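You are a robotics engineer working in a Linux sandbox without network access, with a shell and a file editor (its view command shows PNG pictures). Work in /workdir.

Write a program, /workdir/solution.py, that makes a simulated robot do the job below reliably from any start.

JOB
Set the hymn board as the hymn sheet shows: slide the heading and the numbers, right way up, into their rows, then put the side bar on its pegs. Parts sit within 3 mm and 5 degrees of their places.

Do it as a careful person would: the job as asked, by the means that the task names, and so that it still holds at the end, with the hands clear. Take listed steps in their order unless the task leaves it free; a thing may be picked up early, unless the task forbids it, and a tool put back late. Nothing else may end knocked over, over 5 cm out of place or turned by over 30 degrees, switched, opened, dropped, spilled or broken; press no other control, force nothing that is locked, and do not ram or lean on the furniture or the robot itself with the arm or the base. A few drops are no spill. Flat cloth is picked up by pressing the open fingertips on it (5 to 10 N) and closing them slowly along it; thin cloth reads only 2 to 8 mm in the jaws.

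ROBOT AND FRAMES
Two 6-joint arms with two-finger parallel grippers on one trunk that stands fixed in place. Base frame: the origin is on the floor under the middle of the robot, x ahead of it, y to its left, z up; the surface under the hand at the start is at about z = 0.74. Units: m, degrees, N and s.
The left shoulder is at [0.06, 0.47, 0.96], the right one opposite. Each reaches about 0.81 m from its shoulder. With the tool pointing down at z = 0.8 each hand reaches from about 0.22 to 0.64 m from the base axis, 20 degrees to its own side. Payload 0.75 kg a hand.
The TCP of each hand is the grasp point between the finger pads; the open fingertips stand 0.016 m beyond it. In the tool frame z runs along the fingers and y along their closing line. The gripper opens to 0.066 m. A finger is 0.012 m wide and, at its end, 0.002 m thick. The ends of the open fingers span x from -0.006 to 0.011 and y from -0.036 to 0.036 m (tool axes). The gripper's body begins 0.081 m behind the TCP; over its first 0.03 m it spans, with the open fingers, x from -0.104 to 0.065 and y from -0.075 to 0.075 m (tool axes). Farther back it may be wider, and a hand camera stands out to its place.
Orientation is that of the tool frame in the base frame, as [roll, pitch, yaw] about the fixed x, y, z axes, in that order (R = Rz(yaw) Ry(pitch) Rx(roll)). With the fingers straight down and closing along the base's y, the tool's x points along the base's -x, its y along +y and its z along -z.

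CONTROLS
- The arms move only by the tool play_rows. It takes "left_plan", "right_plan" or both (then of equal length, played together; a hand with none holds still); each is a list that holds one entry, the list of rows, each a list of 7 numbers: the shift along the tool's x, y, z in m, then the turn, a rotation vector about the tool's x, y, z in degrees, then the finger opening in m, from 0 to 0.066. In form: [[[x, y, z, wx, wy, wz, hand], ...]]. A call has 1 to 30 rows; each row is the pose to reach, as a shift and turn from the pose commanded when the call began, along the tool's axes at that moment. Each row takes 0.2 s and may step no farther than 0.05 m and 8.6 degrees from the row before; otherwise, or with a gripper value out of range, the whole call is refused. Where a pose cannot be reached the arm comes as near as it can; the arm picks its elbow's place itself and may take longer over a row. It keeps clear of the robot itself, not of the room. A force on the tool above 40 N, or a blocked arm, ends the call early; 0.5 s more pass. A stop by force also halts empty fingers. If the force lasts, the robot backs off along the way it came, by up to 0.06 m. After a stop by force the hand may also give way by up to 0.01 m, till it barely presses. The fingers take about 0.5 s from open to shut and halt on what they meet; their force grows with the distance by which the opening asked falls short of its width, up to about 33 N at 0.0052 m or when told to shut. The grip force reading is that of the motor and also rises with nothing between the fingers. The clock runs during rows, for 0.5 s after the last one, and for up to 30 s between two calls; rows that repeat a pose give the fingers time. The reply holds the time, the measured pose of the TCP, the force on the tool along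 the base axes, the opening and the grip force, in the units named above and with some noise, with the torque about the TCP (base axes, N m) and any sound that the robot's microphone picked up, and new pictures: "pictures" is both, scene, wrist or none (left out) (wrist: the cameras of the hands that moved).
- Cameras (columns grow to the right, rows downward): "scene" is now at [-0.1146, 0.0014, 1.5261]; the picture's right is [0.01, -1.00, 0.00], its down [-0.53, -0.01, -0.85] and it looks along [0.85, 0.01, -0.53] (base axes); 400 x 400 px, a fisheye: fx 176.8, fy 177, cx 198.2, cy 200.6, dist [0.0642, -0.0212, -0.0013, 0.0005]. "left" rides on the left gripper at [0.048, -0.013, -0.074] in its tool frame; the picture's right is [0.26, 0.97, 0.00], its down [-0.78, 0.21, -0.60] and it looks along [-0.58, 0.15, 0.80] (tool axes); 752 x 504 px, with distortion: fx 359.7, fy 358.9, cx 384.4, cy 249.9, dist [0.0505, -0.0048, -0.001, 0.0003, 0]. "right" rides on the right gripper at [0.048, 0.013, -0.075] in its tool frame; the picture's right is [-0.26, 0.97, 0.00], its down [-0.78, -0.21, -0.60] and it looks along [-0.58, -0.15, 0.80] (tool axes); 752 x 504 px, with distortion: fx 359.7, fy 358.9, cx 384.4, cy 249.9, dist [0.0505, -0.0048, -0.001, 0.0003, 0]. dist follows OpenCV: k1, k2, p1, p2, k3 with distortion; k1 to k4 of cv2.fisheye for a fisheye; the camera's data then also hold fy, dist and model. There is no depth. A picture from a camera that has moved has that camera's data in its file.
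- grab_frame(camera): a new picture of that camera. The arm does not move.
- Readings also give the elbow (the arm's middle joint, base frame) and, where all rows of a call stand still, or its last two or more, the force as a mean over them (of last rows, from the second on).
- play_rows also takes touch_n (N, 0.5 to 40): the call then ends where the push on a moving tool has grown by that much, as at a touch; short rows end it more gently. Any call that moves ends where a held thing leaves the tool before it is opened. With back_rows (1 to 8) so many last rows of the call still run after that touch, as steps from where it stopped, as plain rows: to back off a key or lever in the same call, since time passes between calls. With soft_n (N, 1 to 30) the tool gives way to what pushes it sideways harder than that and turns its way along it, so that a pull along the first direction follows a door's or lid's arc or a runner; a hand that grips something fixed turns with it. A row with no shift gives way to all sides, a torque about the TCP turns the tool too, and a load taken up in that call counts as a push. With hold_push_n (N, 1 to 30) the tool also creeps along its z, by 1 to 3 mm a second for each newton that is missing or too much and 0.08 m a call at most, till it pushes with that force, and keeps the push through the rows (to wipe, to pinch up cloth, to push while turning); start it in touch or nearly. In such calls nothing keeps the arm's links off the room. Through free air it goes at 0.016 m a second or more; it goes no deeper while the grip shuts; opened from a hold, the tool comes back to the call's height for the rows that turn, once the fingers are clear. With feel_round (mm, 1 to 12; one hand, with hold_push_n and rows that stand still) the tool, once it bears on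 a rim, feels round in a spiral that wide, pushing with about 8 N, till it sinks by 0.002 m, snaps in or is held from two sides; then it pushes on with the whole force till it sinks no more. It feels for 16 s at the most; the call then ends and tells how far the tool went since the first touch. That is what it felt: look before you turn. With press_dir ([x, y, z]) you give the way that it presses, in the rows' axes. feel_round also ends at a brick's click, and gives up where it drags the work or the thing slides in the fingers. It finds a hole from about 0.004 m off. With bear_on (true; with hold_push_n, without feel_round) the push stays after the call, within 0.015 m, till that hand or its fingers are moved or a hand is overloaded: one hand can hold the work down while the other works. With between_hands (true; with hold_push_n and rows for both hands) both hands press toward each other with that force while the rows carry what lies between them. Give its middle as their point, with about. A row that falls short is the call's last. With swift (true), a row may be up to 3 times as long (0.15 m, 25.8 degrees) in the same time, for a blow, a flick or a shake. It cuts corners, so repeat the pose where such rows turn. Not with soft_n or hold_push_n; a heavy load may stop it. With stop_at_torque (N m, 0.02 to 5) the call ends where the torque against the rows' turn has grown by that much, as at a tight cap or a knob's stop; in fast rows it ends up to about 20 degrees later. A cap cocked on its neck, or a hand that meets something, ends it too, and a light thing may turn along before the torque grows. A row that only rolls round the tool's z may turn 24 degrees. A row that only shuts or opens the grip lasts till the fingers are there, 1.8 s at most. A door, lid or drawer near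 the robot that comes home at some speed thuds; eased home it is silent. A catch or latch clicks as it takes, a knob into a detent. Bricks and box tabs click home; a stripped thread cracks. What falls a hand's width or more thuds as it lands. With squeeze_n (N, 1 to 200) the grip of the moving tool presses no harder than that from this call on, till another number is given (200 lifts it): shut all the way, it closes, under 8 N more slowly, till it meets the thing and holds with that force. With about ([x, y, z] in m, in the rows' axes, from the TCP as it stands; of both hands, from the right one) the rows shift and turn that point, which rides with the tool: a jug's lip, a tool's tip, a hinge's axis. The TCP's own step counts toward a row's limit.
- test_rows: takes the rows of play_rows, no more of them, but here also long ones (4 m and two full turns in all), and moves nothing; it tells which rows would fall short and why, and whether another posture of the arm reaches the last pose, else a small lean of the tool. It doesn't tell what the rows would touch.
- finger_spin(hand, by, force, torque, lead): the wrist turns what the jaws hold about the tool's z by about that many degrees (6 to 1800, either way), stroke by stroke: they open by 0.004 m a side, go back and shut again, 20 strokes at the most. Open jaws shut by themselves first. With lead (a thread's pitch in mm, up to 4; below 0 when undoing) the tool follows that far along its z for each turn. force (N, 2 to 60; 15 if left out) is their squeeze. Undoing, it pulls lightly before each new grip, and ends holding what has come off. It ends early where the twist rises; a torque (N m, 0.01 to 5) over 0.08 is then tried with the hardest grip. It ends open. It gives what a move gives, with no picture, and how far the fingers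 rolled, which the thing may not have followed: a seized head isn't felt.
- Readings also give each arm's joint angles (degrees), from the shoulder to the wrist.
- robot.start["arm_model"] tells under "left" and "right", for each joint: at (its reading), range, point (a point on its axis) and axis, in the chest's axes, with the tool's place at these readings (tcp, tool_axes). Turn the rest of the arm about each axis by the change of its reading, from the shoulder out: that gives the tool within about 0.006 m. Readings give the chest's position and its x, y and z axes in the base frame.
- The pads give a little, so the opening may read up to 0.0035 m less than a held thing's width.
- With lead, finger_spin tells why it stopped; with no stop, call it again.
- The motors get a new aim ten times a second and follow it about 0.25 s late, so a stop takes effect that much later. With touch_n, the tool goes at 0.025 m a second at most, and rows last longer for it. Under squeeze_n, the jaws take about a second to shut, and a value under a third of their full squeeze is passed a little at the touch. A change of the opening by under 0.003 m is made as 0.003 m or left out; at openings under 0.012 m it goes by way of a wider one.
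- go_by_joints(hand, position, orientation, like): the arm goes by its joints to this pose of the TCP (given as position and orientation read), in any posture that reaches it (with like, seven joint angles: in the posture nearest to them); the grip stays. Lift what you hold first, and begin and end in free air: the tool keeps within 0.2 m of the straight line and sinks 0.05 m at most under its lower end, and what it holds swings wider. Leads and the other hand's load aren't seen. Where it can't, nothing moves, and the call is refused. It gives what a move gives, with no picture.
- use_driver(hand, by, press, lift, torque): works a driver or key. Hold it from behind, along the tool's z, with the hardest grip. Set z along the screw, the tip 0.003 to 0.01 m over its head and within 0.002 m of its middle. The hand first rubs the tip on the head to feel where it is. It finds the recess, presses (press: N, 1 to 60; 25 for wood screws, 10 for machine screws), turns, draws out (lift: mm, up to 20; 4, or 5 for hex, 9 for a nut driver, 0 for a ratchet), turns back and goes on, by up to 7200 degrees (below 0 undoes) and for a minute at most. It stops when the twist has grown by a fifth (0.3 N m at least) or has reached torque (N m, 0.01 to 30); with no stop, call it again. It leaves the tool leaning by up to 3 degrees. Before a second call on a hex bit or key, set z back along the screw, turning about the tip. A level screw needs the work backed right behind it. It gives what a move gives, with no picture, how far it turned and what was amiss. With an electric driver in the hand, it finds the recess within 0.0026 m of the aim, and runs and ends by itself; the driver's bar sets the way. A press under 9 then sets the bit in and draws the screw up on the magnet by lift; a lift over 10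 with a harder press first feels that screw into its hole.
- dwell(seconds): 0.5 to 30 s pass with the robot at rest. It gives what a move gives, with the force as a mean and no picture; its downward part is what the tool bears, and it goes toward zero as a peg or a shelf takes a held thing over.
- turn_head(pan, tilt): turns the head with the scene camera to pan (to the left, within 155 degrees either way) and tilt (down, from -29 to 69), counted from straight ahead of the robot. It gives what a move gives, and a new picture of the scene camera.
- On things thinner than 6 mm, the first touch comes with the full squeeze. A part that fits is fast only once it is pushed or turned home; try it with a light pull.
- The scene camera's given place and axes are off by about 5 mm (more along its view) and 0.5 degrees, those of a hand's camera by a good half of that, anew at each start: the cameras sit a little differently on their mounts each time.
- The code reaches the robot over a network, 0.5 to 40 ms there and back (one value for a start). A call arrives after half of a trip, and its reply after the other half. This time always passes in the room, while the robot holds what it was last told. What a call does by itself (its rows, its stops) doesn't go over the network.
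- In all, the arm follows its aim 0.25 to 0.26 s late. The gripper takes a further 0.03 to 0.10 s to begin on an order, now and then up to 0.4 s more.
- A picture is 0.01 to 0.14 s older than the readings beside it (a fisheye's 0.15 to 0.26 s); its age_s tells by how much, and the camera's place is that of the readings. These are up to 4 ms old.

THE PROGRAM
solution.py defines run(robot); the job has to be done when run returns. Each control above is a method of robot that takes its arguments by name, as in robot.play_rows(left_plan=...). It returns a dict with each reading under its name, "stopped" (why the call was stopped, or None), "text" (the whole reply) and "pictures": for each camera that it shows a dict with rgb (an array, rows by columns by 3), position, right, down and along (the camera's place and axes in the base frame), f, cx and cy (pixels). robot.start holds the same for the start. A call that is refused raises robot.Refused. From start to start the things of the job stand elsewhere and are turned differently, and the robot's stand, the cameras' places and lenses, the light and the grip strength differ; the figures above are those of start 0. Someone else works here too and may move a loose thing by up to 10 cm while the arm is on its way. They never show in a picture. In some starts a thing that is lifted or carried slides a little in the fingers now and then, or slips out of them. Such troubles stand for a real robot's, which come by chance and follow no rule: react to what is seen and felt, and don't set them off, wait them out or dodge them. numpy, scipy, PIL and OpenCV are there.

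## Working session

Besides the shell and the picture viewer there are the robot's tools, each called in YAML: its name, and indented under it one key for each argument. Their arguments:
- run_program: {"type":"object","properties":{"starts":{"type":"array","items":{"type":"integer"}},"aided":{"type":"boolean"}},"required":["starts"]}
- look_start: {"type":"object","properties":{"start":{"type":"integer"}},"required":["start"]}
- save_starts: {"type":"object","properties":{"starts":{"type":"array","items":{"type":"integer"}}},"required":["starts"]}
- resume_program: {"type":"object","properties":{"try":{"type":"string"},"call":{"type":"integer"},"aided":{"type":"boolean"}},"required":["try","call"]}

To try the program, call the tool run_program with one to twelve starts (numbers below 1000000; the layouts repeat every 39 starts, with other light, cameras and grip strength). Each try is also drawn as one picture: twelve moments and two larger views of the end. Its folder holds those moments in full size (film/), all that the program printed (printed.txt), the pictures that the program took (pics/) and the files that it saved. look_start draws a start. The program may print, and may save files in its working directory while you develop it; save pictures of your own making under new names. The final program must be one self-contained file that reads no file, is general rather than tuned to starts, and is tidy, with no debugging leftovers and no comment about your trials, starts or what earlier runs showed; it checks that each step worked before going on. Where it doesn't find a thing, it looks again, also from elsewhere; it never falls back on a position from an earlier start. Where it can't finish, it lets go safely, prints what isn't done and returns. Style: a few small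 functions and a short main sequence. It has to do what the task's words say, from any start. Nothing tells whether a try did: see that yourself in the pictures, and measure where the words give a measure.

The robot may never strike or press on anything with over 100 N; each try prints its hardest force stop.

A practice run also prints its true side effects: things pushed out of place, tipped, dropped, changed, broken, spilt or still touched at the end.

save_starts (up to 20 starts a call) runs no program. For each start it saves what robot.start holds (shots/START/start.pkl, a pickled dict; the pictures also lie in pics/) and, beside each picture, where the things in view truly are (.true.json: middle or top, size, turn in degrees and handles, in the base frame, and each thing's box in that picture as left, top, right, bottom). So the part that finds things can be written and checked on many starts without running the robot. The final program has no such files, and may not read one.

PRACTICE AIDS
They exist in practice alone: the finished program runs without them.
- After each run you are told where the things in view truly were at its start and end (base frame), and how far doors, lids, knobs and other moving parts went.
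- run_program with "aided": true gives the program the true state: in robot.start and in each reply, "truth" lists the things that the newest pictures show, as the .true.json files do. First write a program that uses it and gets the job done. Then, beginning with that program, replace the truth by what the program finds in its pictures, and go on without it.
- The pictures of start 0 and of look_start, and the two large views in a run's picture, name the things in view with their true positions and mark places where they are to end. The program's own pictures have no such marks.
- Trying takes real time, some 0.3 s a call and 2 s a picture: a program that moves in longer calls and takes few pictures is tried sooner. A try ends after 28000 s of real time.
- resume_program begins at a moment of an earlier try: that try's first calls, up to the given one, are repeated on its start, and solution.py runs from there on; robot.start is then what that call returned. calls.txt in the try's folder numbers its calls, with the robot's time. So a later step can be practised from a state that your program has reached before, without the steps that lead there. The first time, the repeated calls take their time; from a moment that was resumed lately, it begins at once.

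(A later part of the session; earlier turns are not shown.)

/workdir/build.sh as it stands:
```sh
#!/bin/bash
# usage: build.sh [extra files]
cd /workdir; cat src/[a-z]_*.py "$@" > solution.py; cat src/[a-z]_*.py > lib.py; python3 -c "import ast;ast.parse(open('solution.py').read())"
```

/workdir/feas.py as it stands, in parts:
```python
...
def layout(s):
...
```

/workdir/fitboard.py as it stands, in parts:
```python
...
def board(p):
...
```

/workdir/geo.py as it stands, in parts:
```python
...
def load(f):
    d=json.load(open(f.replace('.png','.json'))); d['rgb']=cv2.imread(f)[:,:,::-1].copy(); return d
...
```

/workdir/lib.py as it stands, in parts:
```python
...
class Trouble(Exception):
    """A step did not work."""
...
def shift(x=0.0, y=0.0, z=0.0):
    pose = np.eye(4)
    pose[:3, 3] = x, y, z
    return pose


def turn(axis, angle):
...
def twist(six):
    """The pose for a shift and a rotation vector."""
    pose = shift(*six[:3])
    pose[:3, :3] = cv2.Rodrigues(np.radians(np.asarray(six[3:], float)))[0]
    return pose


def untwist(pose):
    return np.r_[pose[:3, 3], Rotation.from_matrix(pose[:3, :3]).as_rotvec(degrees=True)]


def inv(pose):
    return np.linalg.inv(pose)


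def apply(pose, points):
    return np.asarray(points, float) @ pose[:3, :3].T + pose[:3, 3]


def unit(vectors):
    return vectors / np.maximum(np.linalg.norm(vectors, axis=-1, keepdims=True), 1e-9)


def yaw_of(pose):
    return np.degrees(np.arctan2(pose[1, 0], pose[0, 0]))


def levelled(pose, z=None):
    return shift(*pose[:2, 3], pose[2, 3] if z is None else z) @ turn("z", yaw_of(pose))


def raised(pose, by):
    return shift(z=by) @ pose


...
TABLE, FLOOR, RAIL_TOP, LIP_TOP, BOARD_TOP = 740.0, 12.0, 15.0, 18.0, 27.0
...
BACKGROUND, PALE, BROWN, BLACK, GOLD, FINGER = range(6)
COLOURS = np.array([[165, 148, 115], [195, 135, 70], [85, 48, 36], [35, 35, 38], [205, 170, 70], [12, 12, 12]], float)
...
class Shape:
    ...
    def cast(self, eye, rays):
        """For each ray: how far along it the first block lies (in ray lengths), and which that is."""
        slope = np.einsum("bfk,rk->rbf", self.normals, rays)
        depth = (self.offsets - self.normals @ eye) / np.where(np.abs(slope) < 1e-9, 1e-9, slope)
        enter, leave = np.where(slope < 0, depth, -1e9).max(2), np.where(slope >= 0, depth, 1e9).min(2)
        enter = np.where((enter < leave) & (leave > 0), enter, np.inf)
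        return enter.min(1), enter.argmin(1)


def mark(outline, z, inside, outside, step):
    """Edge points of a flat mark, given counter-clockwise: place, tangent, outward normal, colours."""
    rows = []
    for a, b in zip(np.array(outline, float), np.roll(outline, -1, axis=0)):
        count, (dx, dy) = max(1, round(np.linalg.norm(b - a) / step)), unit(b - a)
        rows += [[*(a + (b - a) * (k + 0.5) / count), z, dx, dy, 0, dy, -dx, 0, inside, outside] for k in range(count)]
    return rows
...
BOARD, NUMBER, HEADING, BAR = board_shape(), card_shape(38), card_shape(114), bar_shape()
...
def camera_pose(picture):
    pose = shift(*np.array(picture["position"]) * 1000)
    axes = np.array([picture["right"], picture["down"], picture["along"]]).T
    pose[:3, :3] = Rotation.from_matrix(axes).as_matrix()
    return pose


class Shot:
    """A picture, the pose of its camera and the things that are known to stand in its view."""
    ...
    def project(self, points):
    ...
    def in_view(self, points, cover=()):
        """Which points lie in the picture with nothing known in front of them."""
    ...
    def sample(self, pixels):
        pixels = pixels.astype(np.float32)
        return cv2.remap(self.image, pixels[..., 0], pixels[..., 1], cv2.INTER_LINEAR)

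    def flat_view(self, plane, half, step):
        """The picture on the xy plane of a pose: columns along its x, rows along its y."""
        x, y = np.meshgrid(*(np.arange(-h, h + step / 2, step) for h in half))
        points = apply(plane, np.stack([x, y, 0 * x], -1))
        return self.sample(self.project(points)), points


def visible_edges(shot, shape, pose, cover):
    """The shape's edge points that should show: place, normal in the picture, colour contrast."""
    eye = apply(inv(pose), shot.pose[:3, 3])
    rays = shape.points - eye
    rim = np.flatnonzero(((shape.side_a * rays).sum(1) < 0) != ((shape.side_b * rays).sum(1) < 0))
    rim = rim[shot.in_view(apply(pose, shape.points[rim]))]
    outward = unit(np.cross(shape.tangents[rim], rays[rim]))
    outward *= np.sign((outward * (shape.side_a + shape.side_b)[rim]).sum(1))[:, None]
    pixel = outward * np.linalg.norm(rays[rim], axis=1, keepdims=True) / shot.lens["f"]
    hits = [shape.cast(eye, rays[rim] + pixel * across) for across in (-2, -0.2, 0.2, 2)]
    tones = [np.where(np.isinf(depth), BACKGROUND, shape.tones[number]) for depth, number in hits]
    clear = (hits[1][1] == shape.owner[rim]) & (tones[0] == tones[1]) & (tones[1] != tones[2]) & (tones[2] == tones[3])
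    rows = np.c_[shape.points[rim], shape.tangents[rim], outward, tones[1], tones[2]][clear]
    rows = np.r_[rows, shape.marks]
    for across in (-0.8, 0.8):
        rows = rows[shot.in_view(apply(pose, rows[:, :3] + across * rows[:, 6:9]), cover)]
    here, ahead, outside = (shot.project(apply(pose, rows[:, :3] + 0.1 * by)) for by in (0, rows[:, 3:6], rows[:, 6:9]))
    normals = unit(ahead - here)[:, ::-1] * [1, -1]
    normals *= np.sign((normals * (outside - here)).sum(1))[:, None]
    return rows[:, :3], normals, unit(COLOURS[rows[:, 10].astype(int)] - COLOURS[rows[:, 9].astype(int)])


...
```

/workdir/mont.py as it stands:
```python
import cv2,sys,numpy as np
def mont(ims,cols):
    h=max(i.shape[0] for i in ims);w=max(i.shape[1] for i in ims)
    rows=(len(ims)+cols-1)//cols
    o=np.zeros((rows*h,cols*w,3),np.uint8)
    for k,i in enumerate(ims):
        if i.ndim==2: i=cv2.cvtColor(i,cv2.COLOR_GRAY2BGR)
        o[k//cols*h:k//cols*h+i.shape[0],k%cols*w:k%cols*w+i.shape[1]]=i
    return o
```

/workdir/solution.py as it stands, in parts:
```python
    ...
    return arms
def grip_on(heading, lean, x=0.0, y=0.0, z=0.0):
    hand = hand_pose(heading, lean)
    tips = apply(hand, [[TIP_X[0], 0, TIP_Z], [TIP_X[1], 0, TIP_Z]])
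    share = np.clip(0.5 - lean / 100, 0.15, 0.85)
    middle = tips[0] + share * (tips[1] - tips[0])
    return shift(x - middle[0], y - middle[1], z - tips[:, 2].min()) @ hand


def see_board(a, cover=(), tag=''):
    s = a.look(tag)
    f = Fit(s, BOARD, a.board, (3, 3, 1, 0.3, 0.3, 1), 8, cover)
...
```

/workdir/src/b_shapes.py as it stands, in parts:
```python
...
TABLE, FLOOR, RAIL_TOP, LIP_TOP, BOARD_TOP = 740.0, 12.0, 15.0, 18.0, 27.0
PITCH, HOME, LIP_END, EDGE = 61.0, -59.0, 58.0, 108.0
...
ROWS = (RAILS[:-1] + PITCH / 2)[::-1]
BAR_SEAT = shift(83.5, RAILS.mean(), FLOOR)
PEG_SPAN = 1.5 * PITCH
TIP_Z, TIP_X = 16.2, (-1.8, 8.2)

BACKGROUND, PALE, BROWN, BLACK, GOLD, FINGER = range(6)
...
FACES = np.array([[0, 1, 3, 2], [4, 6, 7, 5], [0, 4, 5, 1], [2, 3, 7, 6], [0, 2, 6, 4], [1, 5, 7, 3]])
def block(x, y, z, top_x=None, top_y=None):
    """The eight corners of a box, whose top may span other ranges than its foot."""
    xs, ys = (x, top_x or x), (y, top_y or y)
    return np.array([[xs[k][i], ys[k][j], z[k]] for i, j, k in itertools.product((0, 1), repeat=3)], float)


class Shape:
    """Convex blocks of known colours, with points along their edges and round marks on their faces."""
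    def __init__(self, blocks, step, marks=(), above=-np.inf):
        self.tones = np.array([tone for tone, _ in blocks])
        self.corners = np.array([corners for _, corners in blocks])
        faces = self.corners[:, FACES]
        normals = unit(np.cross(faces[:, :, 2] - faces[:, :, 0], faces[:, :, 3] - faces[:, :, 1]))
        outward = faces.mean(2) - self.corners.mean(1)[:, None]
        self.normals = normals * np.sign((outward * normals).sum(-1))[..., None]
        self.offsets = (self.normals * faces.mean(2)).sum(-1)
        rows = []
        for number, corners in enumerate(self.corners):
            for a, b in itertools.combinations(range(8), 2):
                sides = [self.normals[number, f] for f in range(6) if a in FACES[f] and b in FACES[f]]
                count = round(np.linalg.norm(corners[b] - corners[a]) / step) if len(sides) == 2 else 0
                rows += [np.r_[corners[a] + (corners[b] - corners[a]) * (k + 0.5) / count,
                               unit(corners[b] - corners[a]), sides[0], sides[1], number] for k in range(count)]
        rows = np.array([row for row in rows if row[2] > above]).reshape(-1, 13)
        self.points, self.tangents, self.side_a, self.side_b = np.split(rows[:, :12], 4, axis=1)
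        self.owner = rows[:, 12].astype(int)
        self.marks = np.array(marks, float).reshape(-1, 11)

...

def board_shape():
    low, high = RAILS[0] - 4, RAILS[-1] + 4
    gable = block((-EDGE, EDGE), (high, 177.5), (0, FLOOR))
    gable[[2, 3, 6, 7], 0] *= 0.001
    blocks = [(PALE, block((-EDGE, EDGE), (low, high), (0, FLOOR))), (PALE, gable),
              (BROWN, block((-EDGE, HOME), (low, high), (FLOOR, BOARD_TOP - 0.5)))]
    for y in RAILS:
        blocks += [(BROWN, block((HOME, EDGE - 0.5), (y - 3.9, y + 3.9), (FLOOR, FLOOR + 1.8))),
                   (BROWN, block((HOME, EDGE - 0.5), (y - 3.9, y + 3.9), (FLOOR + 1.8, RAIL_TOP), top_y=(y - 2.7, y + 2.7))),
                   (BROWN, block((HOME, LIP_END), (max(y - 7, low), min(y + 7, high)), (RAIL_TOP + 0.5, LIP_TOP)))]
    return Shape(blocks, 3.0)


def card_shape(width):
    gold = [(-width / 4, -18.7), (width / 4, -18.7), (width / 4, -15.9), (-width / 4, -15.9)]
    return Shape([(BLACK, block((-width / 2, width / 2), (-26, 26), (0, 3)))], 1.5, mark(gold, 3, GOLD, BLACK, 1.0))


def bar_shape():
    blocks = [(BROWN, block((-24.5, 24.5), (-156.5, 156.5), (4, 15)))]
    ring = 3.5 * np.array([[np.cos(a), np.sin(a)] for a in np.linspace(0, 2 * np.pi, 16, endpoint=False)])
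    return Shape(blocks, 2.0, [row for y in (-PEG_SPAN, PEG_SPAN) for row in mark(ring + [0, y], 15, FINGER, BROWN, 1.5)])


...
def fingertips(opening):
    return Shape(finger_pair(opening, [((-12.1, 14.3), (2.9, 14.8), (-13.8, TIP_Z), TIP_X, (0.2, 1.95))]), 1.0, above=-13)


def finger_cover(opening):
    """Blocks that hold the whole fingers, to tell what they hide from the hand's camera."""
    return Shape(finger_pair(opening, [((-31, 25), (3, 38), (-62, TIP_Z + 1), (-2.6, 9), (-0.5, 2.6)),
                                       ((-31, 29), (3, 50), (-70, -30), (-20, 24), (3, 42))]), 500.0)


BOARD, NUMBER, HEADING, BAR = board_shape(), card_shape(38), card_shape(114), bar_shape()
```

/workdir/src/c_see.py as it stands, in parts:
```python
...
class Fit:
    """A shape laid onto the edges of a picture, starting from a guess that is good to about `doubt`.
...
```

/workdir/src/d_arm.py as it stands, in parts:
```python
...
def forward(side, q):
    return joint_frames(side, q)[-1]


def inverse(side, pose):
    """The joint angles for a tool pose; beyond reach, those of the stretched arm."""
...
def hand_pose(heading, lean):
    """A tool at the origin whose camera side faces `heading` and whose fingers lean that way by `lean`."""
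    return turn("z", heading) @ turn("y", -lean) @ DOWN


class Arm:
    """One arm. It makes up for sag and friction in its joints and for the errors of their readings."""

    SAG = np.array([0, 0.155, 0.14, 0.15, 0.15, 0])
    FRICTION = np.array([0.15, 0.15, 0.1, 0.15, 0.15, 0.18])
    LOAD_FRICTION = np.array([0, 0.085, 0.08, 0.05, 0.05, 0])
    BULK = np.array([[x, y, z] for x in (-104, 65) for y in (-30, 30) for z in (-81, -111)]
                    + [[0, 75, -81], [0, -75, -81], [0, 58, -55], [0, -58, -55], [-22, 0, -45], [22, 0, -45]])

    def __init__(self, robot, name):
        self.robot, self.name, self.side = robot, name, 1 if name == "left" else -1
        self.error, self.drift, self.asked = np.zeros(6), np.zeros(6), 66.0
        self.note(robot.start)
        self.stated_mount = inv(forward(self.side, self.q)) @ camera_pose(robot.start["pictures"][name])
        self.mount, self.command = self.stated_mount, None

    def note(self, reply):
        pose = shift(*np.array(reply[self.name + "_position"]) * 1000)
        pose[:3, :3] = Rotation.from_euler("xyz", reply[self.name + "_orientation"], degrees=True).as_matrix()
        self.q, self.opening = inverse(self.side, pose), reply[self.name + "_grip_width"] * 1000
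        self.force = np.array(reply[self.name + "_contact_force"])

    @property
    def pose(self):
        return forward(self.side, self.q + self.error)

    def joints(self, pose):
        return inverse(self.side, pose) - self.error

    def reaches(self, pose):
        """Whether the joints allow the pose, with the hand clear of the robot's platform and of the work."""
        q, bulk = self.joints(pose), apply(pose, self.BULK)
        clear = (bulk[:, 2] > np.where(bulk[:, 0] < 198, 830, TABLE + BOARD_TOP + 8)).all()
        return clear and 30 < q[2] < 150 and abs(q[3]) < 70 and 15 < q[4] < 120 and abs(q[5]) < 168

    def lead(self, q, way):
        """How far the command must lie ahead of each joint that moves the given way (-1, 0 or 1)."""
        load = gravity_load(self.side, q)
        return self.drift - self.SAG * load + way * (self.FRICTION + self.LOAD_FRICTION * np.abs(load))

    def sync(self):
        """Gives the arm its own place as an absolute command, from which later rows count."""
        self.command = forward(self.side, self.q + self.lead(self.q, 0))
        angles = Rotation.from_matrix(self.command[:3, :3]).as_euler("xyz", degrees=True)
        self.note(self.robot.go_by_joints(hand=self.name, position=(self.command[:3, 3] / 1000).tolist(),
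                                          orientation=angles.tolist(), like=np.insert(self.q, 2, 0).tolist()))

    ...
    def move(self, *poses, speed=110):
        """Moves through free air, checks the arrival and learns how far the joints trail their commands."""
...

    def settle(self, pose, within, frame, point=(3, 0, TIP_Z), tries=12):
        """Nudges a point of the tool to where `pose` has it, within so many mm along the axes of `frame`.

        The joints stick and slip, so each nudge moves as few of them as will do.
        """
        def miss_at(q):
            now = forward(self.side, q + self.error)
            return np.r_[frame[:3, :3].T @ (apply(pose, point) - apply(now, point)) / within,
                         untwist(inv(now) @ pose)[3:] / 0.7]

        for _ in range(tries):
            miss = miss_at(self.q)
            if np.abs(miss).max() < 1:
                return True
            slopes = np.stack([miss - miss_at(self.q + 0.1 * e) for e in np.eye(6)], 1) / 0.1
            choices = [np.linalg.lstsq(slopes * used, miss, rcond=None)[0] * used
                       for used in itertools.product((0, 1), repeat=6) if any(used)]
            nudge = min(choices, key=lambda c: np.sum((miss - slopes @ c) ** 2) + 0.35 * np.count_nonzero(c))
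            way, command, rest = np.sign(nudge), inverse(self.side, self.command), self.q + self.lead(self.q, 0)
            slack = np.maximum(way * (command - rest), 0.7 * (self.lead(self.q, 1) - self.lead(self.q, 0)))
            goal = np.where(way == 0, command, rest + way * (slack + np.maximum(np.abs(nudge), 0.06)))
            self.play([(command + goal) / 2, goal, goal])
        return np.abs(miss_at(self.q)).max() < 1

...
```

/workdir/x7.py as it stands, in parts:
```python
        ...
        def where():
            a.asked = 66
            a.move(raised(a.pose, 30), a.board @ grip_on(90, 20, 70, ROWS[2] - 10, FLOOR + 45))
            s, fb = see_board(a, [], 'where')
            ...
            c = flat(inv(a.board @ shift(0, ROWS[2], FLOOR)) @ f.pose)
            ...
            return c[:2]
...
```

View /workdir/v/a.png

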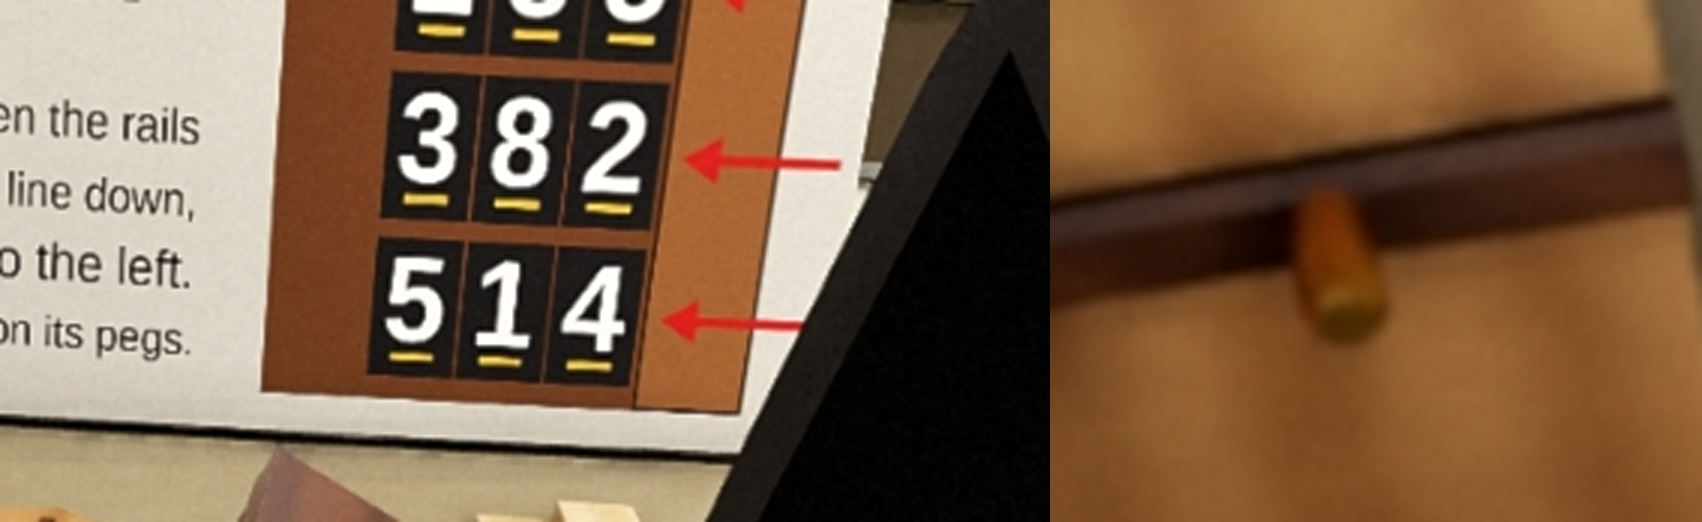

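```bash
cd /workdir && python3 - <<'E'
import re
s=open('src/b_shapes.py').read()
s=s.replace('''        return enter.min(1), enter.argmin(1)
''','''        return enter.min(1), enter.argmin(1)

    def top_view(self, step):
        """Its colours from above, with a margin of table: columns along its x, rows along its y."""
        points, eye = grid(np.abs(self.corners).max((0, 1))[:2] + 10, step), np.array([0, 0, 1e4])
        depth, number = self.cast(eye, points.reshape(-1, 3) - eye)
        colours = COLOURS[np.where(np.isinf(depth), BACKGROUND, self.tones[number])]
        return colours.reshape(points.shape).astype(np.float32)
''')
open('src/b_shapes.py','w').write(s)
s=open('src/a_head.py').read()
s+='''

def grid(half, step):
    """Points of the xy plane, so far to each side of the origin."""
    x, y = np.meshgrid(*(step * np.arange(-round(h / step), round(h / step) + 1) for h in half))
    return np.stack([x, y, 0 * x], -1)
'''
open('src/a_head.py','w').write(s)
s=open('src/c_see.py').read()
a=s.index('    def flat_view'); b=s.index('def visible_edges')
s=s[:a]+'''    def flat_view(self, plane, half, step):
        """The picture on the xy plane of a pose: columns along its x, rows along its y."""
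        return self.sample(self.project(apply(plane, grid(half, step))))


'''+s[b:]
s+='''

def likely_places(shot, shape, guess, spread, swing, step=3.0):
    """Level poses within `spread` and `swing` of the guess, those first that look most like the shape."""
    model, plane = cv2.GaussianBlur(shape.top_view(step), (0, 0), 1.0), raised(guess, RAIL_TOP)
    half = [spread + np.hypot(*model.shape[:2]) * step / 2] * 2
    view, points = shot.flat_view(plane, half, step), apply(plane, grid(half, step))
    seen = shot.in_view(points.reshape(-1, 3)).reshape(view.shape[:2])
    view[~seen] = view[seen].mean(0) if seen.any() else 0
    view, places = cv2.GaussianBlur(view, (0, 0), 0.8), []
    for angle in np.arange(-swing, swing + 1, 3.0):
        turned = cv2.warpAffine(view, cv2.getRotationMatrix2D([len(view) // 2] * 2, angle, 1), view.shape[:2])
        score = cv2.matchTemplate(turned, model, cv2.TM_CCOEFF_NORMED)
        offsets = grid((np.array(score.shape[::-1]) // 2) * step, step)
        score[np.linalg.norm(offsets, axis=-1) > spread] = -1
        peaks = (score == cv2.dilate(score, np.ones((9, 9)))) & (score > 0.15)
        places += [(value, guess @ turn("z", angle) @ shift(*at)) for value, at in zip(score[peaks], offsets[peaks])]
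    distinct = []
    for value, pose in sorted(places, key=lambda place: -place[0])[:60]:
        if all(np.linalg.norm(untwist(inv(other) @ pose)) > 15 for _, other in distinct):
            distinct.append((value, pose))
    return distinct
'''
open('src/c_see.py','w').write(s)
E
./build.sh; cat > t8.py <<'E'
from lib import *
from feas import layout
import pickle,time
np.set_printoptions(suppress=True,precision=2,linewidth=200)
for s in range(39):
    st=pickle.load(open(f'shots/{s}/start.pkl','rb')); p=st['pictures']['scene']
    shot=Shot(p,camera_pose(p)); B,C,H,Bar=layout(s); t=time.time()
    out=[]
    for shape,T,g,sp,sw in((BOARD,B,shift(480,50,TABLE),250,180),(BAR,Bar,B@shift(-390),180,90)):
        L=likely_places(shot,shape,g,sp,sw)
        d=untwist(inv(T)@L[0][1]); out.append(f'{L[0][0]:.2f} {L[1][0]:.2f} {d[[0,1,5]].round()}')
    print(s,st['head pan, tilt'] if 'head pan, tilt' in st else '',*out,round(time.time()-t,1))
E
python3 t8.py
```

```text
0 [0.8, 32.3] 0.79 0.62 [-3.  6. -1.] 0.81 0.69 [   1.   -7. -180.] 2.0
1 [-5.4, 58.6] 0.80 0.70 [-5.  7.  0.] 0.79 0.56 [-2.  6.  1.] 1.9
2 [-20.2, 35.0] 0.69 0.60 [-6.  4. -1.] 0.53 0.51 [  3. -34.   4.] 2.1
3 [30.4, 45.8] 0.73 0.60 [-8. -7. -1.] 0.60 0.51 [ -3.  -2. 178.] 2.0
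4 [34.3, 44.2] 0.87 0.64 [ 6. -7.  0.] 0.83 0.48 [16. -9. -1.] 2.0
5 [2.1, 31.6] 0.62 0.55 [12. -9.  1.] 0.49 0.37 [689.  78. 149.] 2.0
6 [13.5, 33.0] 0.79 0.63 [-0. 12.  1.] 0.78 0.45 [ 6.  9. -1.] 2.1
7 [-4.9, 37.4] 0.67 0.50 [-7. -4.  0.] 0.79 0.53 [ 5. -4.  2.] 2.1
8 [-7.0, 59.9] 0.76 0.59 [-8.  1.  3.] 0.57 0.51 [10. -3.  5.] 2.1
9 [11.0, 26.2] 0.75 0.73 [ 8. 14.  0.] 0.72 0.59 [10. 32.  2.] 2.2
10 [24.9, 68.8] 0.74 0.66 [-11.   2.   2.] 0.70 0.49 [   2.    6. -179.] 2.0
11 [-20.4, 68.8] 0.77 0.70 [10.  9. -1.] 0.55 0.51 [19.  7.  3.] 2.1
12 [7.0, 56.3] 0.81 0.66 [-13.   5.  -1.] 0.78 0.53 [   5.    4. -179.] 2.1
13 [-5.0, 27.4] 0.44 0.42 [ 141.    8. -112.] 0.85 0.64 [-5.  4.  0.] 2.1
14 [18.6, 58.8] 0.80 0.72 [ 2.  5. -1.] 0.51 0.50 [ -9.   5. 178.] 2.1
15 [21.9, 49.6] 0.72 0.56 [2. 3. 3.] 0.64 0.55 [ -12.   -6. -179.] 2.1
16 [-7.6, 68.8] 0.66 0.58 [-4. -4.  2.] 0.54 0.43 [ -9. 150.  40.] 2.1
17 [30.6, 42.2] 0.78 0.57 [-3.  6.  1.] 0.53 0.42 [989.   3. 108.] 2.0
18 [-5.9, 49.5] 0.85 0.62 [ 8. -3.  2.] 0.79 0.50 [21. -6.  1.] 2.0
19 [30.4, 56.9] 0.72 0.59 [-3.  0. -1.] 0.85 0.54 [  3.  -3. 180.] 2.1
20 [17.0, 58.6] 0.73 0.69 [ 2. 15.  1.] 0.65 0.58 [ 0. 36.  1.] 2.0
21 [-15.6, 66.8] 0.81 0.69 [ 2. -2. -2.] 0.71 0.54 [ -9.   6. 180.] 2.1
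22 [4.1, 38.9] 0.79 0.74 [-2.  0. -1.] 0.73 0.50 [ 1. -1.  1.] 2.1
23 [28.4, 64.0] 0.74 0.67 [-10.  13.  -1.] 0.68 0.55 [-10.   4.   2.] 2.1
24 [-5.6, 61.8] 0.73 0.72 [-5. 58.  3.] 0.69 0.50 [ -10.  -10. -180.] 2.1
25 [17.4, 66.8] 0.83 0.70 [ -2. -10.   0.] 0.87 0.50 [ -2.  15. 180.] 2.2
26 [-9.4, 30.9] 0.70 0.62 [-8. 14.  3.] 0.55 0.55 [-104. -162.  -76.] 2.1
27 [15.9, 40.6] 0.80 0.71 [ 2. -1.  0.] 0.77 0.59 [12. -6.  3.] 2.2
28 [-3.1, 42.6] 0.79 0.73 [-1.  8.  0.] 0.59 0.59 [ 5. 35.  0.] 2.2
29 [7.2, 68.8] 0.84 0.68 [ 5. -8.  0.] 0.88 0.70 [ 12. -11.   1.] 2.2
30 [29.6, 33.0] 0.78 0.74 [-8. 14. -1.] 0.54 0.52 [-4. -1.  1.] 2.3
31 [0.2, 35.2] 0.82 0.70 [-7. -2.  1.] 0.63 0.62 [  3. -13.   1.] 2.1
32 [11.3, 55.9] 0.56 0.51 [-18.   9.   5.] 0.76 0.52 [-2. 10.  0.] 2.1
33 [-2.1, 68.8] 0.68 0.55 [-11.  -7.   2.] 0.63 0.63 [-135.  172.  -71.] 2.0
34 [5.8, 53.4] 0.82 0.72 [-25.  -4.  -1.] 0.43 0.43 [-145. -152.  -86.] 2.0
35 [32.9, 64.7] 0.83 0.69 [-7. -3.  0.] 0.76 0.44 [-1. -3.  1.] 2.0
36 [-18.9, 68.8] 0.67 0.58 [7. 3. 1.] 0.60 0.49 [19.  6.  3.] 2.1
37 [0.4, 53.9] 0.68 0.56 [ 4. 13. -1.] 0.75 0.49 [10.  8.  3.] 2.0
38 [0.1, 53.4] 0.78 0.75 [ 1.  3. -1.] 0.44 0.44 [-114.  -93. -167.] 2.2
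```

```bash
cd /workdir && cp -r src src_v0 && python3 - <<'E'
s=open('src/b_shapes.py').read()
s=s.replace('''def board_shape():
    low, high''','''def board_shape(cards=()):
    """The board with the cards that are set in it, each given by its width and its pose on the board."""
    low, high''')
s=s.replace('''    return Shape(blocks, 3.0)
''','''    for width, pose in cards:
        blocks.append((BLACK, block((-width / 2, width / 2), (-26.5, 26.5), (0, 3)) + [*pose[:2, 3], FLOOR]))
    return Shape(blocks, 3.0)
''')
s=s.replace('''        faces = self.corners[:, FACES]
''','''        self.size = np.ptp(self.corners.reshape(-1, 3), axis=0)
        faces = self.corners[:, FACES]
''')
s=s.replace('''    gold = [(-width / 4, -18.7), (width / 4, -18.7), (width / 4, -15.9), (-width / 4, -15.9)]
''','''    gold = [(x * width / 4, GOLD_LINE + y * 1.4) for x, y in ((-1, -1), (1, -1), (1, 1), (-1, 1))]
''')
s=s.replace('''PEG_SPAN = 1.5 * PITCH
''','''PEG_SPAN, GOLD_LINE = 1.5 * PITCH, -17.3
''')
s=s.replace('''BOARD, NUMBER, HEADING, BAR = board_shape(), card_shape(38), card_shape(114), bar_shape()''','''BOARD, NUMBER, HEADING, BAR = board_shape(), card_shape(38), card_shape(114), bar_shape()''')
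open('src/b_shapes.py','w').write(s)

s=open('src/c_see.py').read()
s+='''

def gold_lines(shot, plane, half, step=0.7):
    """The thin gold lines on a dark ground in a plane: a frame along each, and its length."""
    view, points = shot.flat_view(plane, half, step), grid(half, step)[..., :2]
    disc = cv2.getStructuringElement(cv2.MORPH_ELLIPSE, (11, 11))
    bright = view[..., :2].mean(-1)
    yellow = cv2.morphologyEx(bright - view[..., 2], cv2.MORPH_TOPHAT, disc)
    gold = ((yellow > np.maximum(0.5 * cv2.dilate(yellow, disc), 0.22 * bright + 4))
            & (cv2.morphologyEx(bright, cv2.MORPH_OPEN, disc) < 0.7 * bright))
    count, labels, boxes, _ = cv2.connectedComponentsWithStats(gold.astype(np.uint8))
    lines = []
    for number in np.flatnonzero(boxes[1:, 4] > 12) + 1:
        blob = points[labels == number]
        spread, axes = np.linalg.eigh(np.cov(blob.T))
        width, length = np.sqrt(12 * np.abs(spread))
        if 6 < length < 75 and width < min(5.5, length / 2.5):
            angle = np.degrees(np.arctan(axes[1, 1] / (axes[0, 1] + 1e-9)))
            lines.append((plane @ shift(*blob.mean(0)) @ turn("z", angle), length))
    return lines


def read_face(shot, pose):
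    """The white digit on a card as a unit vector, set to a standard place, size and slant."""
    white = shot.flat_view(pose @ shift(0, 4, 3), (16, 19), 0.5).min(-1)
    _, labels, boxes, _ = cv2.connectedComponentsWithStats((white > np.percentile(white, (25, 98)).mean()).astype(np.uint8))
    ink = (labels == np.argmax(np.r_[0, boxes[1:, 4]])).astype(np.float32)
    where = np.argwhere(ink)
    slant = np.linalg.cholesky(np.cov(where.T, bias=True) + np.eye(2))
    rows, columns = np.moveaxis(grid((2.4, 2.4), 0.1)[..., 1::-1] @ slant.T + where.mean(0), -1, 0).astype(np.float32)
    face = cv2.GaussianBlur(cv2.remap(ink, columns, rows, cv2.INTER_LINEAR), (0, 0), 1.5).ravel()
    return unit(face - face.mean())


class Part:
    """A card or the side bar: its shape, where it was seen last and, for a number, its face."""

    def __init__(self, shape, pose, face=None):
        self.shape, self.pose, self.face = shape, pose, face

    def alike(self, other):
        return self.shape is other.shape and (self.face is None or self.face @ other.face > 0.85)


def spot_cards(shot, near):
    """The cards that show in a picture, round a point of the table."""
    cards = []
    for line, length in gold_lines(shot, shift(*near[:2], TABLE + RAIL_TOP), (280, 280)):
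        shape = NUMBER if length < 36 else HEADING
        if 0.7 < length / (shape.size[0] / 2) < 1.3:
            fit = max((Fit(shot, shape, line @ turn("z", angle) @ shift(0, -GOLD_LINE, -3), (15, 15, 15, 5, 5, 5), 8)
                       for angle in (0, 180)), key=lambda fit: fit.count)
            if fit.share > 0.6 and fit.count > 90 and shot.in_view(apply(fit.pose, grid((13, 13), 13)[..., :] + [0, 3, 4]).reshape(-1, 3)).all():
                cards.append(Part(shape, fit.pose, read_face(shot, fit.pose) if shape is NUMBER else None))
    return cards


def read_tiles(shot, plane):
    """The digits in the sheet's picture of the board, in reading order; none unless all of them show."""
    lines = [(line, length) for line, length in gold_lines(shot, plane, (300, 130)) if abs(yaw_of(inv(plane) @ line)) < 25]
    usual = np.median([length for _, length in lines] or [0])
    tiles = [line @ np.diag([usual / 19] * 3 + [1]) @ shift(0, -GOLD_LINE, -3)
             for line, length in lines if 0.7 < length / usual < 1.4]
    if len(tiles) != 3 * (len(ROWS) - 1):
        return []
    across = unit(sum(tile[:3, 0] for tile in tiles))
    tiles.sort(key=lambda tile: tile[:3, 3] @ np.cross(across, plane[:3, 2]))
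    return [read_face(shot, tile) for first in range(0, len(tiles), 3)
            for tile in sorted(tiles[first:first + 3], key=lambda tile: tile[:3, 3] @ across)]
'''
open('src/c_see.py','w').write(s)

s=open('src/d_arm.py').read()
s=s.replace('''        self.mount, self.command = self.stated_mount, None
''','''        self.mount, self.base, self.command = self.stated_mount, np.eye(4), None
        self.park = shift(330, 480 * self.side, 980) @ hand_pose(60 * self.side, 0)
''')
s=s.replace('''    @property
    def pose(self):
        return forward(self.side, self.q + self.error)

    def joints(self, pose):
        return inverse(self.side, pose) - self.error
''','''    @property
    def pose(self):
        return self.tool(self.q)

    def tool(self, q):
        return self.base @ forward(self.side, q + self.error)

    def joints(self, pose):
        return inverse(self.side, inv(self.base) @ pose) - self.error
''')
a=s.index('    def reaches'); b=s.index('    def lead')
s=s[:a]+'''    def strain(self, *poses):
        """How awkward the worst of the poses is: endless beyond the joints' range, or too near the platform."""
        worst = 0.0
        for pose in poses:
            q, bulk = self.joints(pose), apply(pose, self.BULK)
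            clear = (bulk[:, 2] > np.where(bulk[:, 0] < 200, 830, TABLE + BOARD_TOP + 8)).all()
            if not (clear and 24 < q[2] < 150 and abs(q[3]) < 70 and 15 < q[4] < 120 and abs(q[5]) < 166):
                return np.inf
            worst = max(worst, (40 - q[2]) / 8, (abs(q[5]) - 158) / 8, (25 - q[4]) / 8)
        return worst

'''+s[b:]
a=s.index('    def settle'); b=s.index('        for _ in range(tries):')
s=s[:a]+'''    def travel(self, goal):
        """Goes up, across and down to a pose."""
        start = self.pose
        if np.linalg.norm(untwist(inv(start) @ goal)) < 8:
            return
        level, corners = np.clip(max(start[2, 3], goal[2, 3]), 816, 880), []
        if np.linalg.norm(goal[:2, 3] - start[:2, 3]) > 20 or np.linalg.norm(untwist(inv(start) @ goal)[3:]) > 10:
            corners = [raised(pose, level - pose[2, 3]) for pose in (start, goal) if pose[2, 3] < level - 2]
        self.move(*corners, goal, speed=150)

    def settle(self, pose, within, frame, points=((3, 0, TIP_Z),), tries=12):
        """Nudges points of the tool to where `pose` has them, within so many mm along the axes of `frame`.

        The joints stick and slip, so each nudge moves as few of them as will do.
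        """
        def miss_at(q):
            now = self.tool(q)
            return np.r_[np.ravel((apply(pose, points) - apply(now, points)) @ frame[:3, :3] / within),
                         untwist(inv(now) @ pose)[3:] / 0.7]

'''+s[b:]
s=s.replace('''class Arm:
''','''def grip_on(heading, lean, x=0.0, y=0.0, z=0.0):
    """A tool whose fingertips stand over (x, y) with their lowest edge at height z."""
    hand = hand_pose(heading, lean)
    tips = apply(hand, [[TIP_X[0], 0, TIP_Z], [TIP_X[1], 0, TIP_Z]])
    middle = tips[0] + np.clip(0.5 - lean / 100, 0.15, 0.85) * (tips[1] - tips[0])
    return shift(x - middle[0], y - middle[1], z - tips[:, 2].min()) @ hand


class Arm:
''')
open('src/d_arm.py','w').write(s)
E
cat > src/e_survey.py <<'E'


# ---------------------------------------------------------------- survey

ROUGH, CLOSE = (10, 10, 8, 3, 3, 3), (3, 3, 1.5, 0.5, 0.5, 1)
TOP_VIEWS = (0, 25), (20, 25), (-20, 25), (170, 0), (150, -15), (135, -30)
TEST_VIEWS = ((0, 20, 200), (40, 0, 180), (150, -20, 200), (80, -5, 170), (-20, 30, 160), (-80, 15, 200),
              (-25, 5, 230), (115, -25, 200), (185, -30, 190), (140, 0, 190), (-100, 30, 170))


class Scene:
    """The arms, where the board is and was at first, and the cards that are set in it."""

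    def __init__(self, robot):
        self.robot, self.arms = robot, [Arm(robot, "left"), Arm(robot, "right")]
        self.board = self.origin = None
        self.rows, self.model = [[] for _ in ROWS], BOARD

    def go(self, arm, pose):
        """Brings one hand to a pose, with the other one out of the way."""
        for other in self.arms:
            if other is not arm:
                other.travel(other.park)
        arm.travel(pose)

    def overview(self):
        for arm in self.arms:
            arm.travel(arm.park)
        self.robot.turn_head(pan=0, tilt=50)
        self.robot.dwell(seconds=0.5)
        picture = self.robot.grab_frame(camera="scene")["pictures"]["scene"]
        return Shot(picture, camera_pose(picture))

    def view(self, point, distance=280, views=TOP_VIEWS):
        """A picture of a point by the nearer hand that can take one, if any can."""
        for (heading, lean), arm in itertools.product(views, sorted(self.arms, key=lambda arm: -arm.side * point[1])):
            pose = view_pose(arm, point, heading * arm.side, lean, distance)
            if np.isfinite(arm.strain(pose)):
                arm.asked = 66
                self.go(arm, pose)
                return arm.look()

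    def views_round(self, *points):
        """Pictures of these points of the table, then of places ever farther round them."""
        for radius, count in ((0, 1), (90, 4), (190, 8)):
            for k, point in itertools.product(range(count), points):
                near = apply(shift(*point[:2], TABLE + FLOOR) @ turn("z", 360 * k / count), [radius, 0, 0])
                shot = self.view(near) if near[0] > 230 else None
                if shot:
                    yield shot, near


def view_pose(arm, point, heading, lean, distance):
    """The tool pose from which the camera has `point` in the clear part of its picture."""
    hand = hand_pose(heading, lean)
    return shift(*point - apply(hand @ arm.stated_mount, distance * unit(np.array([0, -0.2, 1])))) @ hand


def best_fit(shot, shape, guess, spread, swing):
    guesses = [guess] + [pose for _, pose in likely_places(shot, shape, guess, spread, swing)[:4]]
    return max((Fit(shot, shape, pose, ROUGH, 20) for pose in guesses), key=lambda fit: fit.share * (fit.count > 100))


def solve_errors(arm, sightings, board):
    """Joint errors and camera mount that put the board in one level place in all pictures."""
    doubt = np.r_[0.5, 0.5, 0.5, 1.5, 1.5, 1.5, 0.3, 0.3, 0.3, 0.2, 0.2, 0.2, 100, 100, 0.5, 30]

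    def misfit(x):
        place = board @ twist([*x[12:15], 0, 0, x[15]])
        misses = [root @ untwist(inv(forward(arm.side, q + x[:6]) @ arm.mount @ twist(x[6:12]) @ seen) @ place)
                  for q, seen, root in sightings]
        return np.r_[np.ravel(misses), x / doubt]

    best = least_squares(misfit, np.r_[arm.error, np.zeros(10)], loss="soft_l1", x_scale=np.minimum(doubt, 2))
    note("solve", best.x, np.abs(best.fun).max())
    return best.x[:6], arm.mount @ twist(best.x[6:12]), levelled(board @ twist([*best.x[12:15], 0, 0, best.x[15]]), TABLE)


def calibrate(scene, arm, board):
    """Learns a hand's camera mount from its fingertips, and its joint errors from views of the board."""
    sightings, tips_seen, aim = [], 0.0, board[:3, 3] + [-90, 50 * arm.side, RAIL_TOP]
    for heading, lean, distance in TEST_VIEWS:
        pose = view_pose(arm, aim, heading * arm.side, lean, distance)
        if len(sightings) == 6 or np.isinf(arm.strain(pose)):
            continue
        scene.go(arm, pose)
        shot = arm.look()
        tips = Fit(Shot(shot.lens, arm.stated_mount), fingertips(arm.opening), np.eye(4), (4, 3, 4, 0.25, 0.25, 0.25), 25)
        if tips.share > tips_seen:
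            tips_seen, arm.mount = tips.share, inv(tips.pose) @ arm.stated_mount
        shot.pose = arm.pose @ arm.mount
        fit = best_fit(shot, BOARD, board, 30 if sightings else 90, 9)
        note("calib", arm.name, heading, lean, "tips", tips.share, untwist(tips.pose), "board", fit.share, fit.count, fit.pose)
        if fit.share > 0.55:
            spread = np.linalg.inv(fit.weight + 1e-6 * np.eye(6)) + np.diag([0.3, 0.3, 0.3, 0.08, 0.08, 0.08]) ** 2
            sightings.append((arm.q, inv(shot.pose) @ fit.pose, np.linalg.cholesky(np.linalg.inv(spread)).T))
            arm.error, mount, board = solve_errors(arm, sightings, levelled(fit.pose, TABLE))
    if len(sightings) < 3:
        raise Trouble(f"the {arm.name} hand does not see the board")
    arm.mount = mount
    return board


def meet_board(scene):
    """Finds the board, calibrates both arms on it and makes them agree on where it is."""
    for _, guess in likely_places(scene.overview(), BOARD, shift(480, 0, TABLE), 350, 180)[:3]:
        try:
            left, right = scene.arms
            scene.board = scene.origin = calibrate(scene, left, guess)
            right.base = scene.board @ inv(calibrate(scene, right, scene.board))
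            return note("board", scene.board, right.base)
        except Trouble as trouble:
            print(trouble)
    raise Trouble("the board was not found")


def collect_cards(scene):
    """Looks to both sides of the board until it has seen a heading and enough numbers."""
    cards = []
    for shot, near in scene.views_round(*(scene.board[:3, 3] + [0, 240 * side, 0] for side in (1, -1))):
        for card in spot_cards(shot, near):
            if all(np.linalg.norm(card.pose[:2, 3] - other.pose[:2, 3]) > 25 for other in cards):
                cards.append(card)
                note("card", card.shape.size[0], card.pose)
        headings, numbers = ([card for card in cards if card.shape is shape] for shape in (HEADING, NUMBER))
        if headings and len(numbers) >= 3 * (len(ROWS) - 1):
            return headings[0], numbers
    raise Trouble("some of the cards were not found")


def read_sheet(scene, numbers):
    """Reads the sheet behind the board; gives the number cards in the order in which it shows them."""
    for aside, distance in ((-70, 300), (-140, 300), (0, 300), (-70, 380), (70, 340), (-200, 340)):
        plane = shift(*scene.board[:2, 3] + [215, aside], TABLE + 130) @ turn("z", -90) @ turn("x", 90)
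        shot = scene.view(apply(plane, [0, -20, 0]), distance, ((180, -45), (165, -45), (150, -45), (180, -35), (150, -35)))
        tiles = read_tiles(shot, plane) if shot else []
        note("tiles", len(tiles))
        if tiles:
            likeness = np.array(tiles) @ np.array([card.face for card in numbers]).T
            slots, chosen = linear_sum_assignment(-likeness)
            note("likeness", likeness[slots, chosen], chosen, likeness.max(1) - likeness[slots, chosen])
            if likeness[slots, chosen].min() > 0.7:
                return [numbers[k] for k in chosen]
    raise Trouble("the hymn sheet could not be read")
E
rm src/e_calibrate.py
cat > dev.py <<'E'


import pickle, os
np.set_printoptions(suppress=True, linewidth=220, precision=2)
LOG = []
SPY = []


def flat(p):
    return np.r_[p[:3, 3], Rotation.from_matrix(p[:3, :3]).as_euler('xyz', degrees=True)]


def note(*items):
    def show(x):
        if isinstance(x, np.ndarray):
            return str((flat(x) if x.shape == (4, 4) else x).round(2 if x.shape != (4, 4) else 1)).replace('  ', ' ').replace('  ', ' ')
        return f'{x:.2f}' if isinstance(x, float) else str(x)
    print(f'{SPY[0].n if SPY else ""}/{sum(l["kind"] == "look" for l in LOG) - 1}', *map(show, items))


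class Spy:
    def __init__(self, robot):
        self.r, self.start, self.Refused, self.n = robot, robot.start, robot.Refused, 0
        SPY[:] = [self]

    def __getattr__(self, name):
        def call(**k):
            r = getattr(self.r, name)(**k)
            self.n += 1
            LOG.append(dict(kind='call', n=self.n, name=name, args=k, r={a: b for a, b in r.items() if a != 'pictures'}))
            if k.get('camera') == 'scene':
                LOG.append(dict(kind='look', tag='scene', h='scene', n=self.n, pic=r['pictures']['scene']))
            return r
        return call


_look = Arm.look
def look(self, tag=''):
    import sys
    s = _look(self)
    LOG.append(dict(kind='look', tag=tag or sys._getframe(1).f_code.co_name, h=self.name, q=self.q, pose=s.pose, tool=self.pose, opening=self.opening, n=self.robot.n, pic=s.lens))
    return s
Arm.look = look


def dump():
    for l in LOG:
        if l['kind'] == 'look' and 'rgb' in l['pic']:
            l['pic'] = dict(l['pic']); l['pic']['jpg'] = cv2.imencode('.jpg', l['pic'].pop('rgb'), [cv2.IMWRITE_JPEG_QUALITY, 95, cv2.IMWRITE_JPEG_SAMPLING_FACTOR, cv2.IMWRITE_JPEG_SAMPLING_FACTOR_444])[1]
    pickle.dump(LOG, open('log.pkl', 'wb'))
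E
cat > x8.py <<'E'


def run(robot):
    robot = Spy(robot)
    try:
        scene = Scene(robot)
        for arm in scene.arms:
            arm.sync()
        meet_board(scene)
        heading, numbers = collect_cards(scene)
        order = read_sheet(scene, numbers)
        for v, p in likely_places(scene.overview(), BAR, shift(480, 0, TABLE), 650, 90)[:4]:
            note('bar', v, p)
    except Trouble as t:
        print('TROUBLE', t)
    finally:
        dump()
E
cat > rl.py <<'E'
import pickle,glob,cv2,numpy as np
def rundir(r): return glob.glob(f'/workdir/runs/{int(r):03d}_*')[0]
def load(r):
    L=pickle.load(open(rundir(r)+'/log.pkl','rb'))
    return L,[l for l in L if l['kind']=='look']
def pic(l):
    if 'rgb' not in l['pic']: l['pic']['rgb']=cv2.imdecode(l['pic']['jpg'],cv2.IMREAD_COLOR)
    return l['pic']
def shot(l):
    from lib import Shot,finger_cover,camera_pose
    if l['h']=='scene': return Shot(pic(l),camera_pose(l['pic']))
    return Shot(pic(l),l['pose'],[(finger_cover(l['opening']),l['tool'])])
E
cat > vl.py <<'E'
import cv2,numpy as np,sys
from mont import mont
from rl import *
L,P=load(sys.argv[1])
if len(sys.argv)==2: print([(i,l['tag'],l['n']) for i,l in enumerate(P)]); sys.exit()
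idx=[int(a) for a in sys.argv[2].split(',')]; sc=float(sys.argv[3]) if len(sys.argv)>3 else .6; cols=int(sys.argv[4]) if len(sys.argv)>4 else 3
ims=[]
for i in idx:
    im=cv2.resize((255*(pic(P[i])['rgb'][:,:,::-1]/255.)**.8).astype(np.uint8),(int(752*sc),int(504*sc)),interpolation=cv2.INTER_AREA)
    cv2.putText(im,f"{i} {P[i]['tag']} {P[i]['h'][0]}",(5,18),0,.6,(0,255,0),2); ims.append(im)
cv2.imwrite('v/a.png',mont(ims,cols))
E
./build.sh dev.py x8.py; df -h /workdir | tail -1; du -sh runs; ls runs/019_start0 runs/019_start0/pics | head -30
```

```text
/dev/vda        252G  2.2G   79G   3% /
431M	runs
runs/019_start0:
calls.txt
film
film.png
log.pkl
pics
printed.txt
solution.py

runs/019_start0/pics:
095_left.json
095_left.png
096_right.json
096_right.png
105_right.json
105_right.png
111_right.json
111_right.png
117_right.json
117_right.png
123_right.json
123_right.png
129_right.json
129_right.png
135_right.json
135_right.png
155_right.json
155_right.png
168_right.json
168_right.png
```

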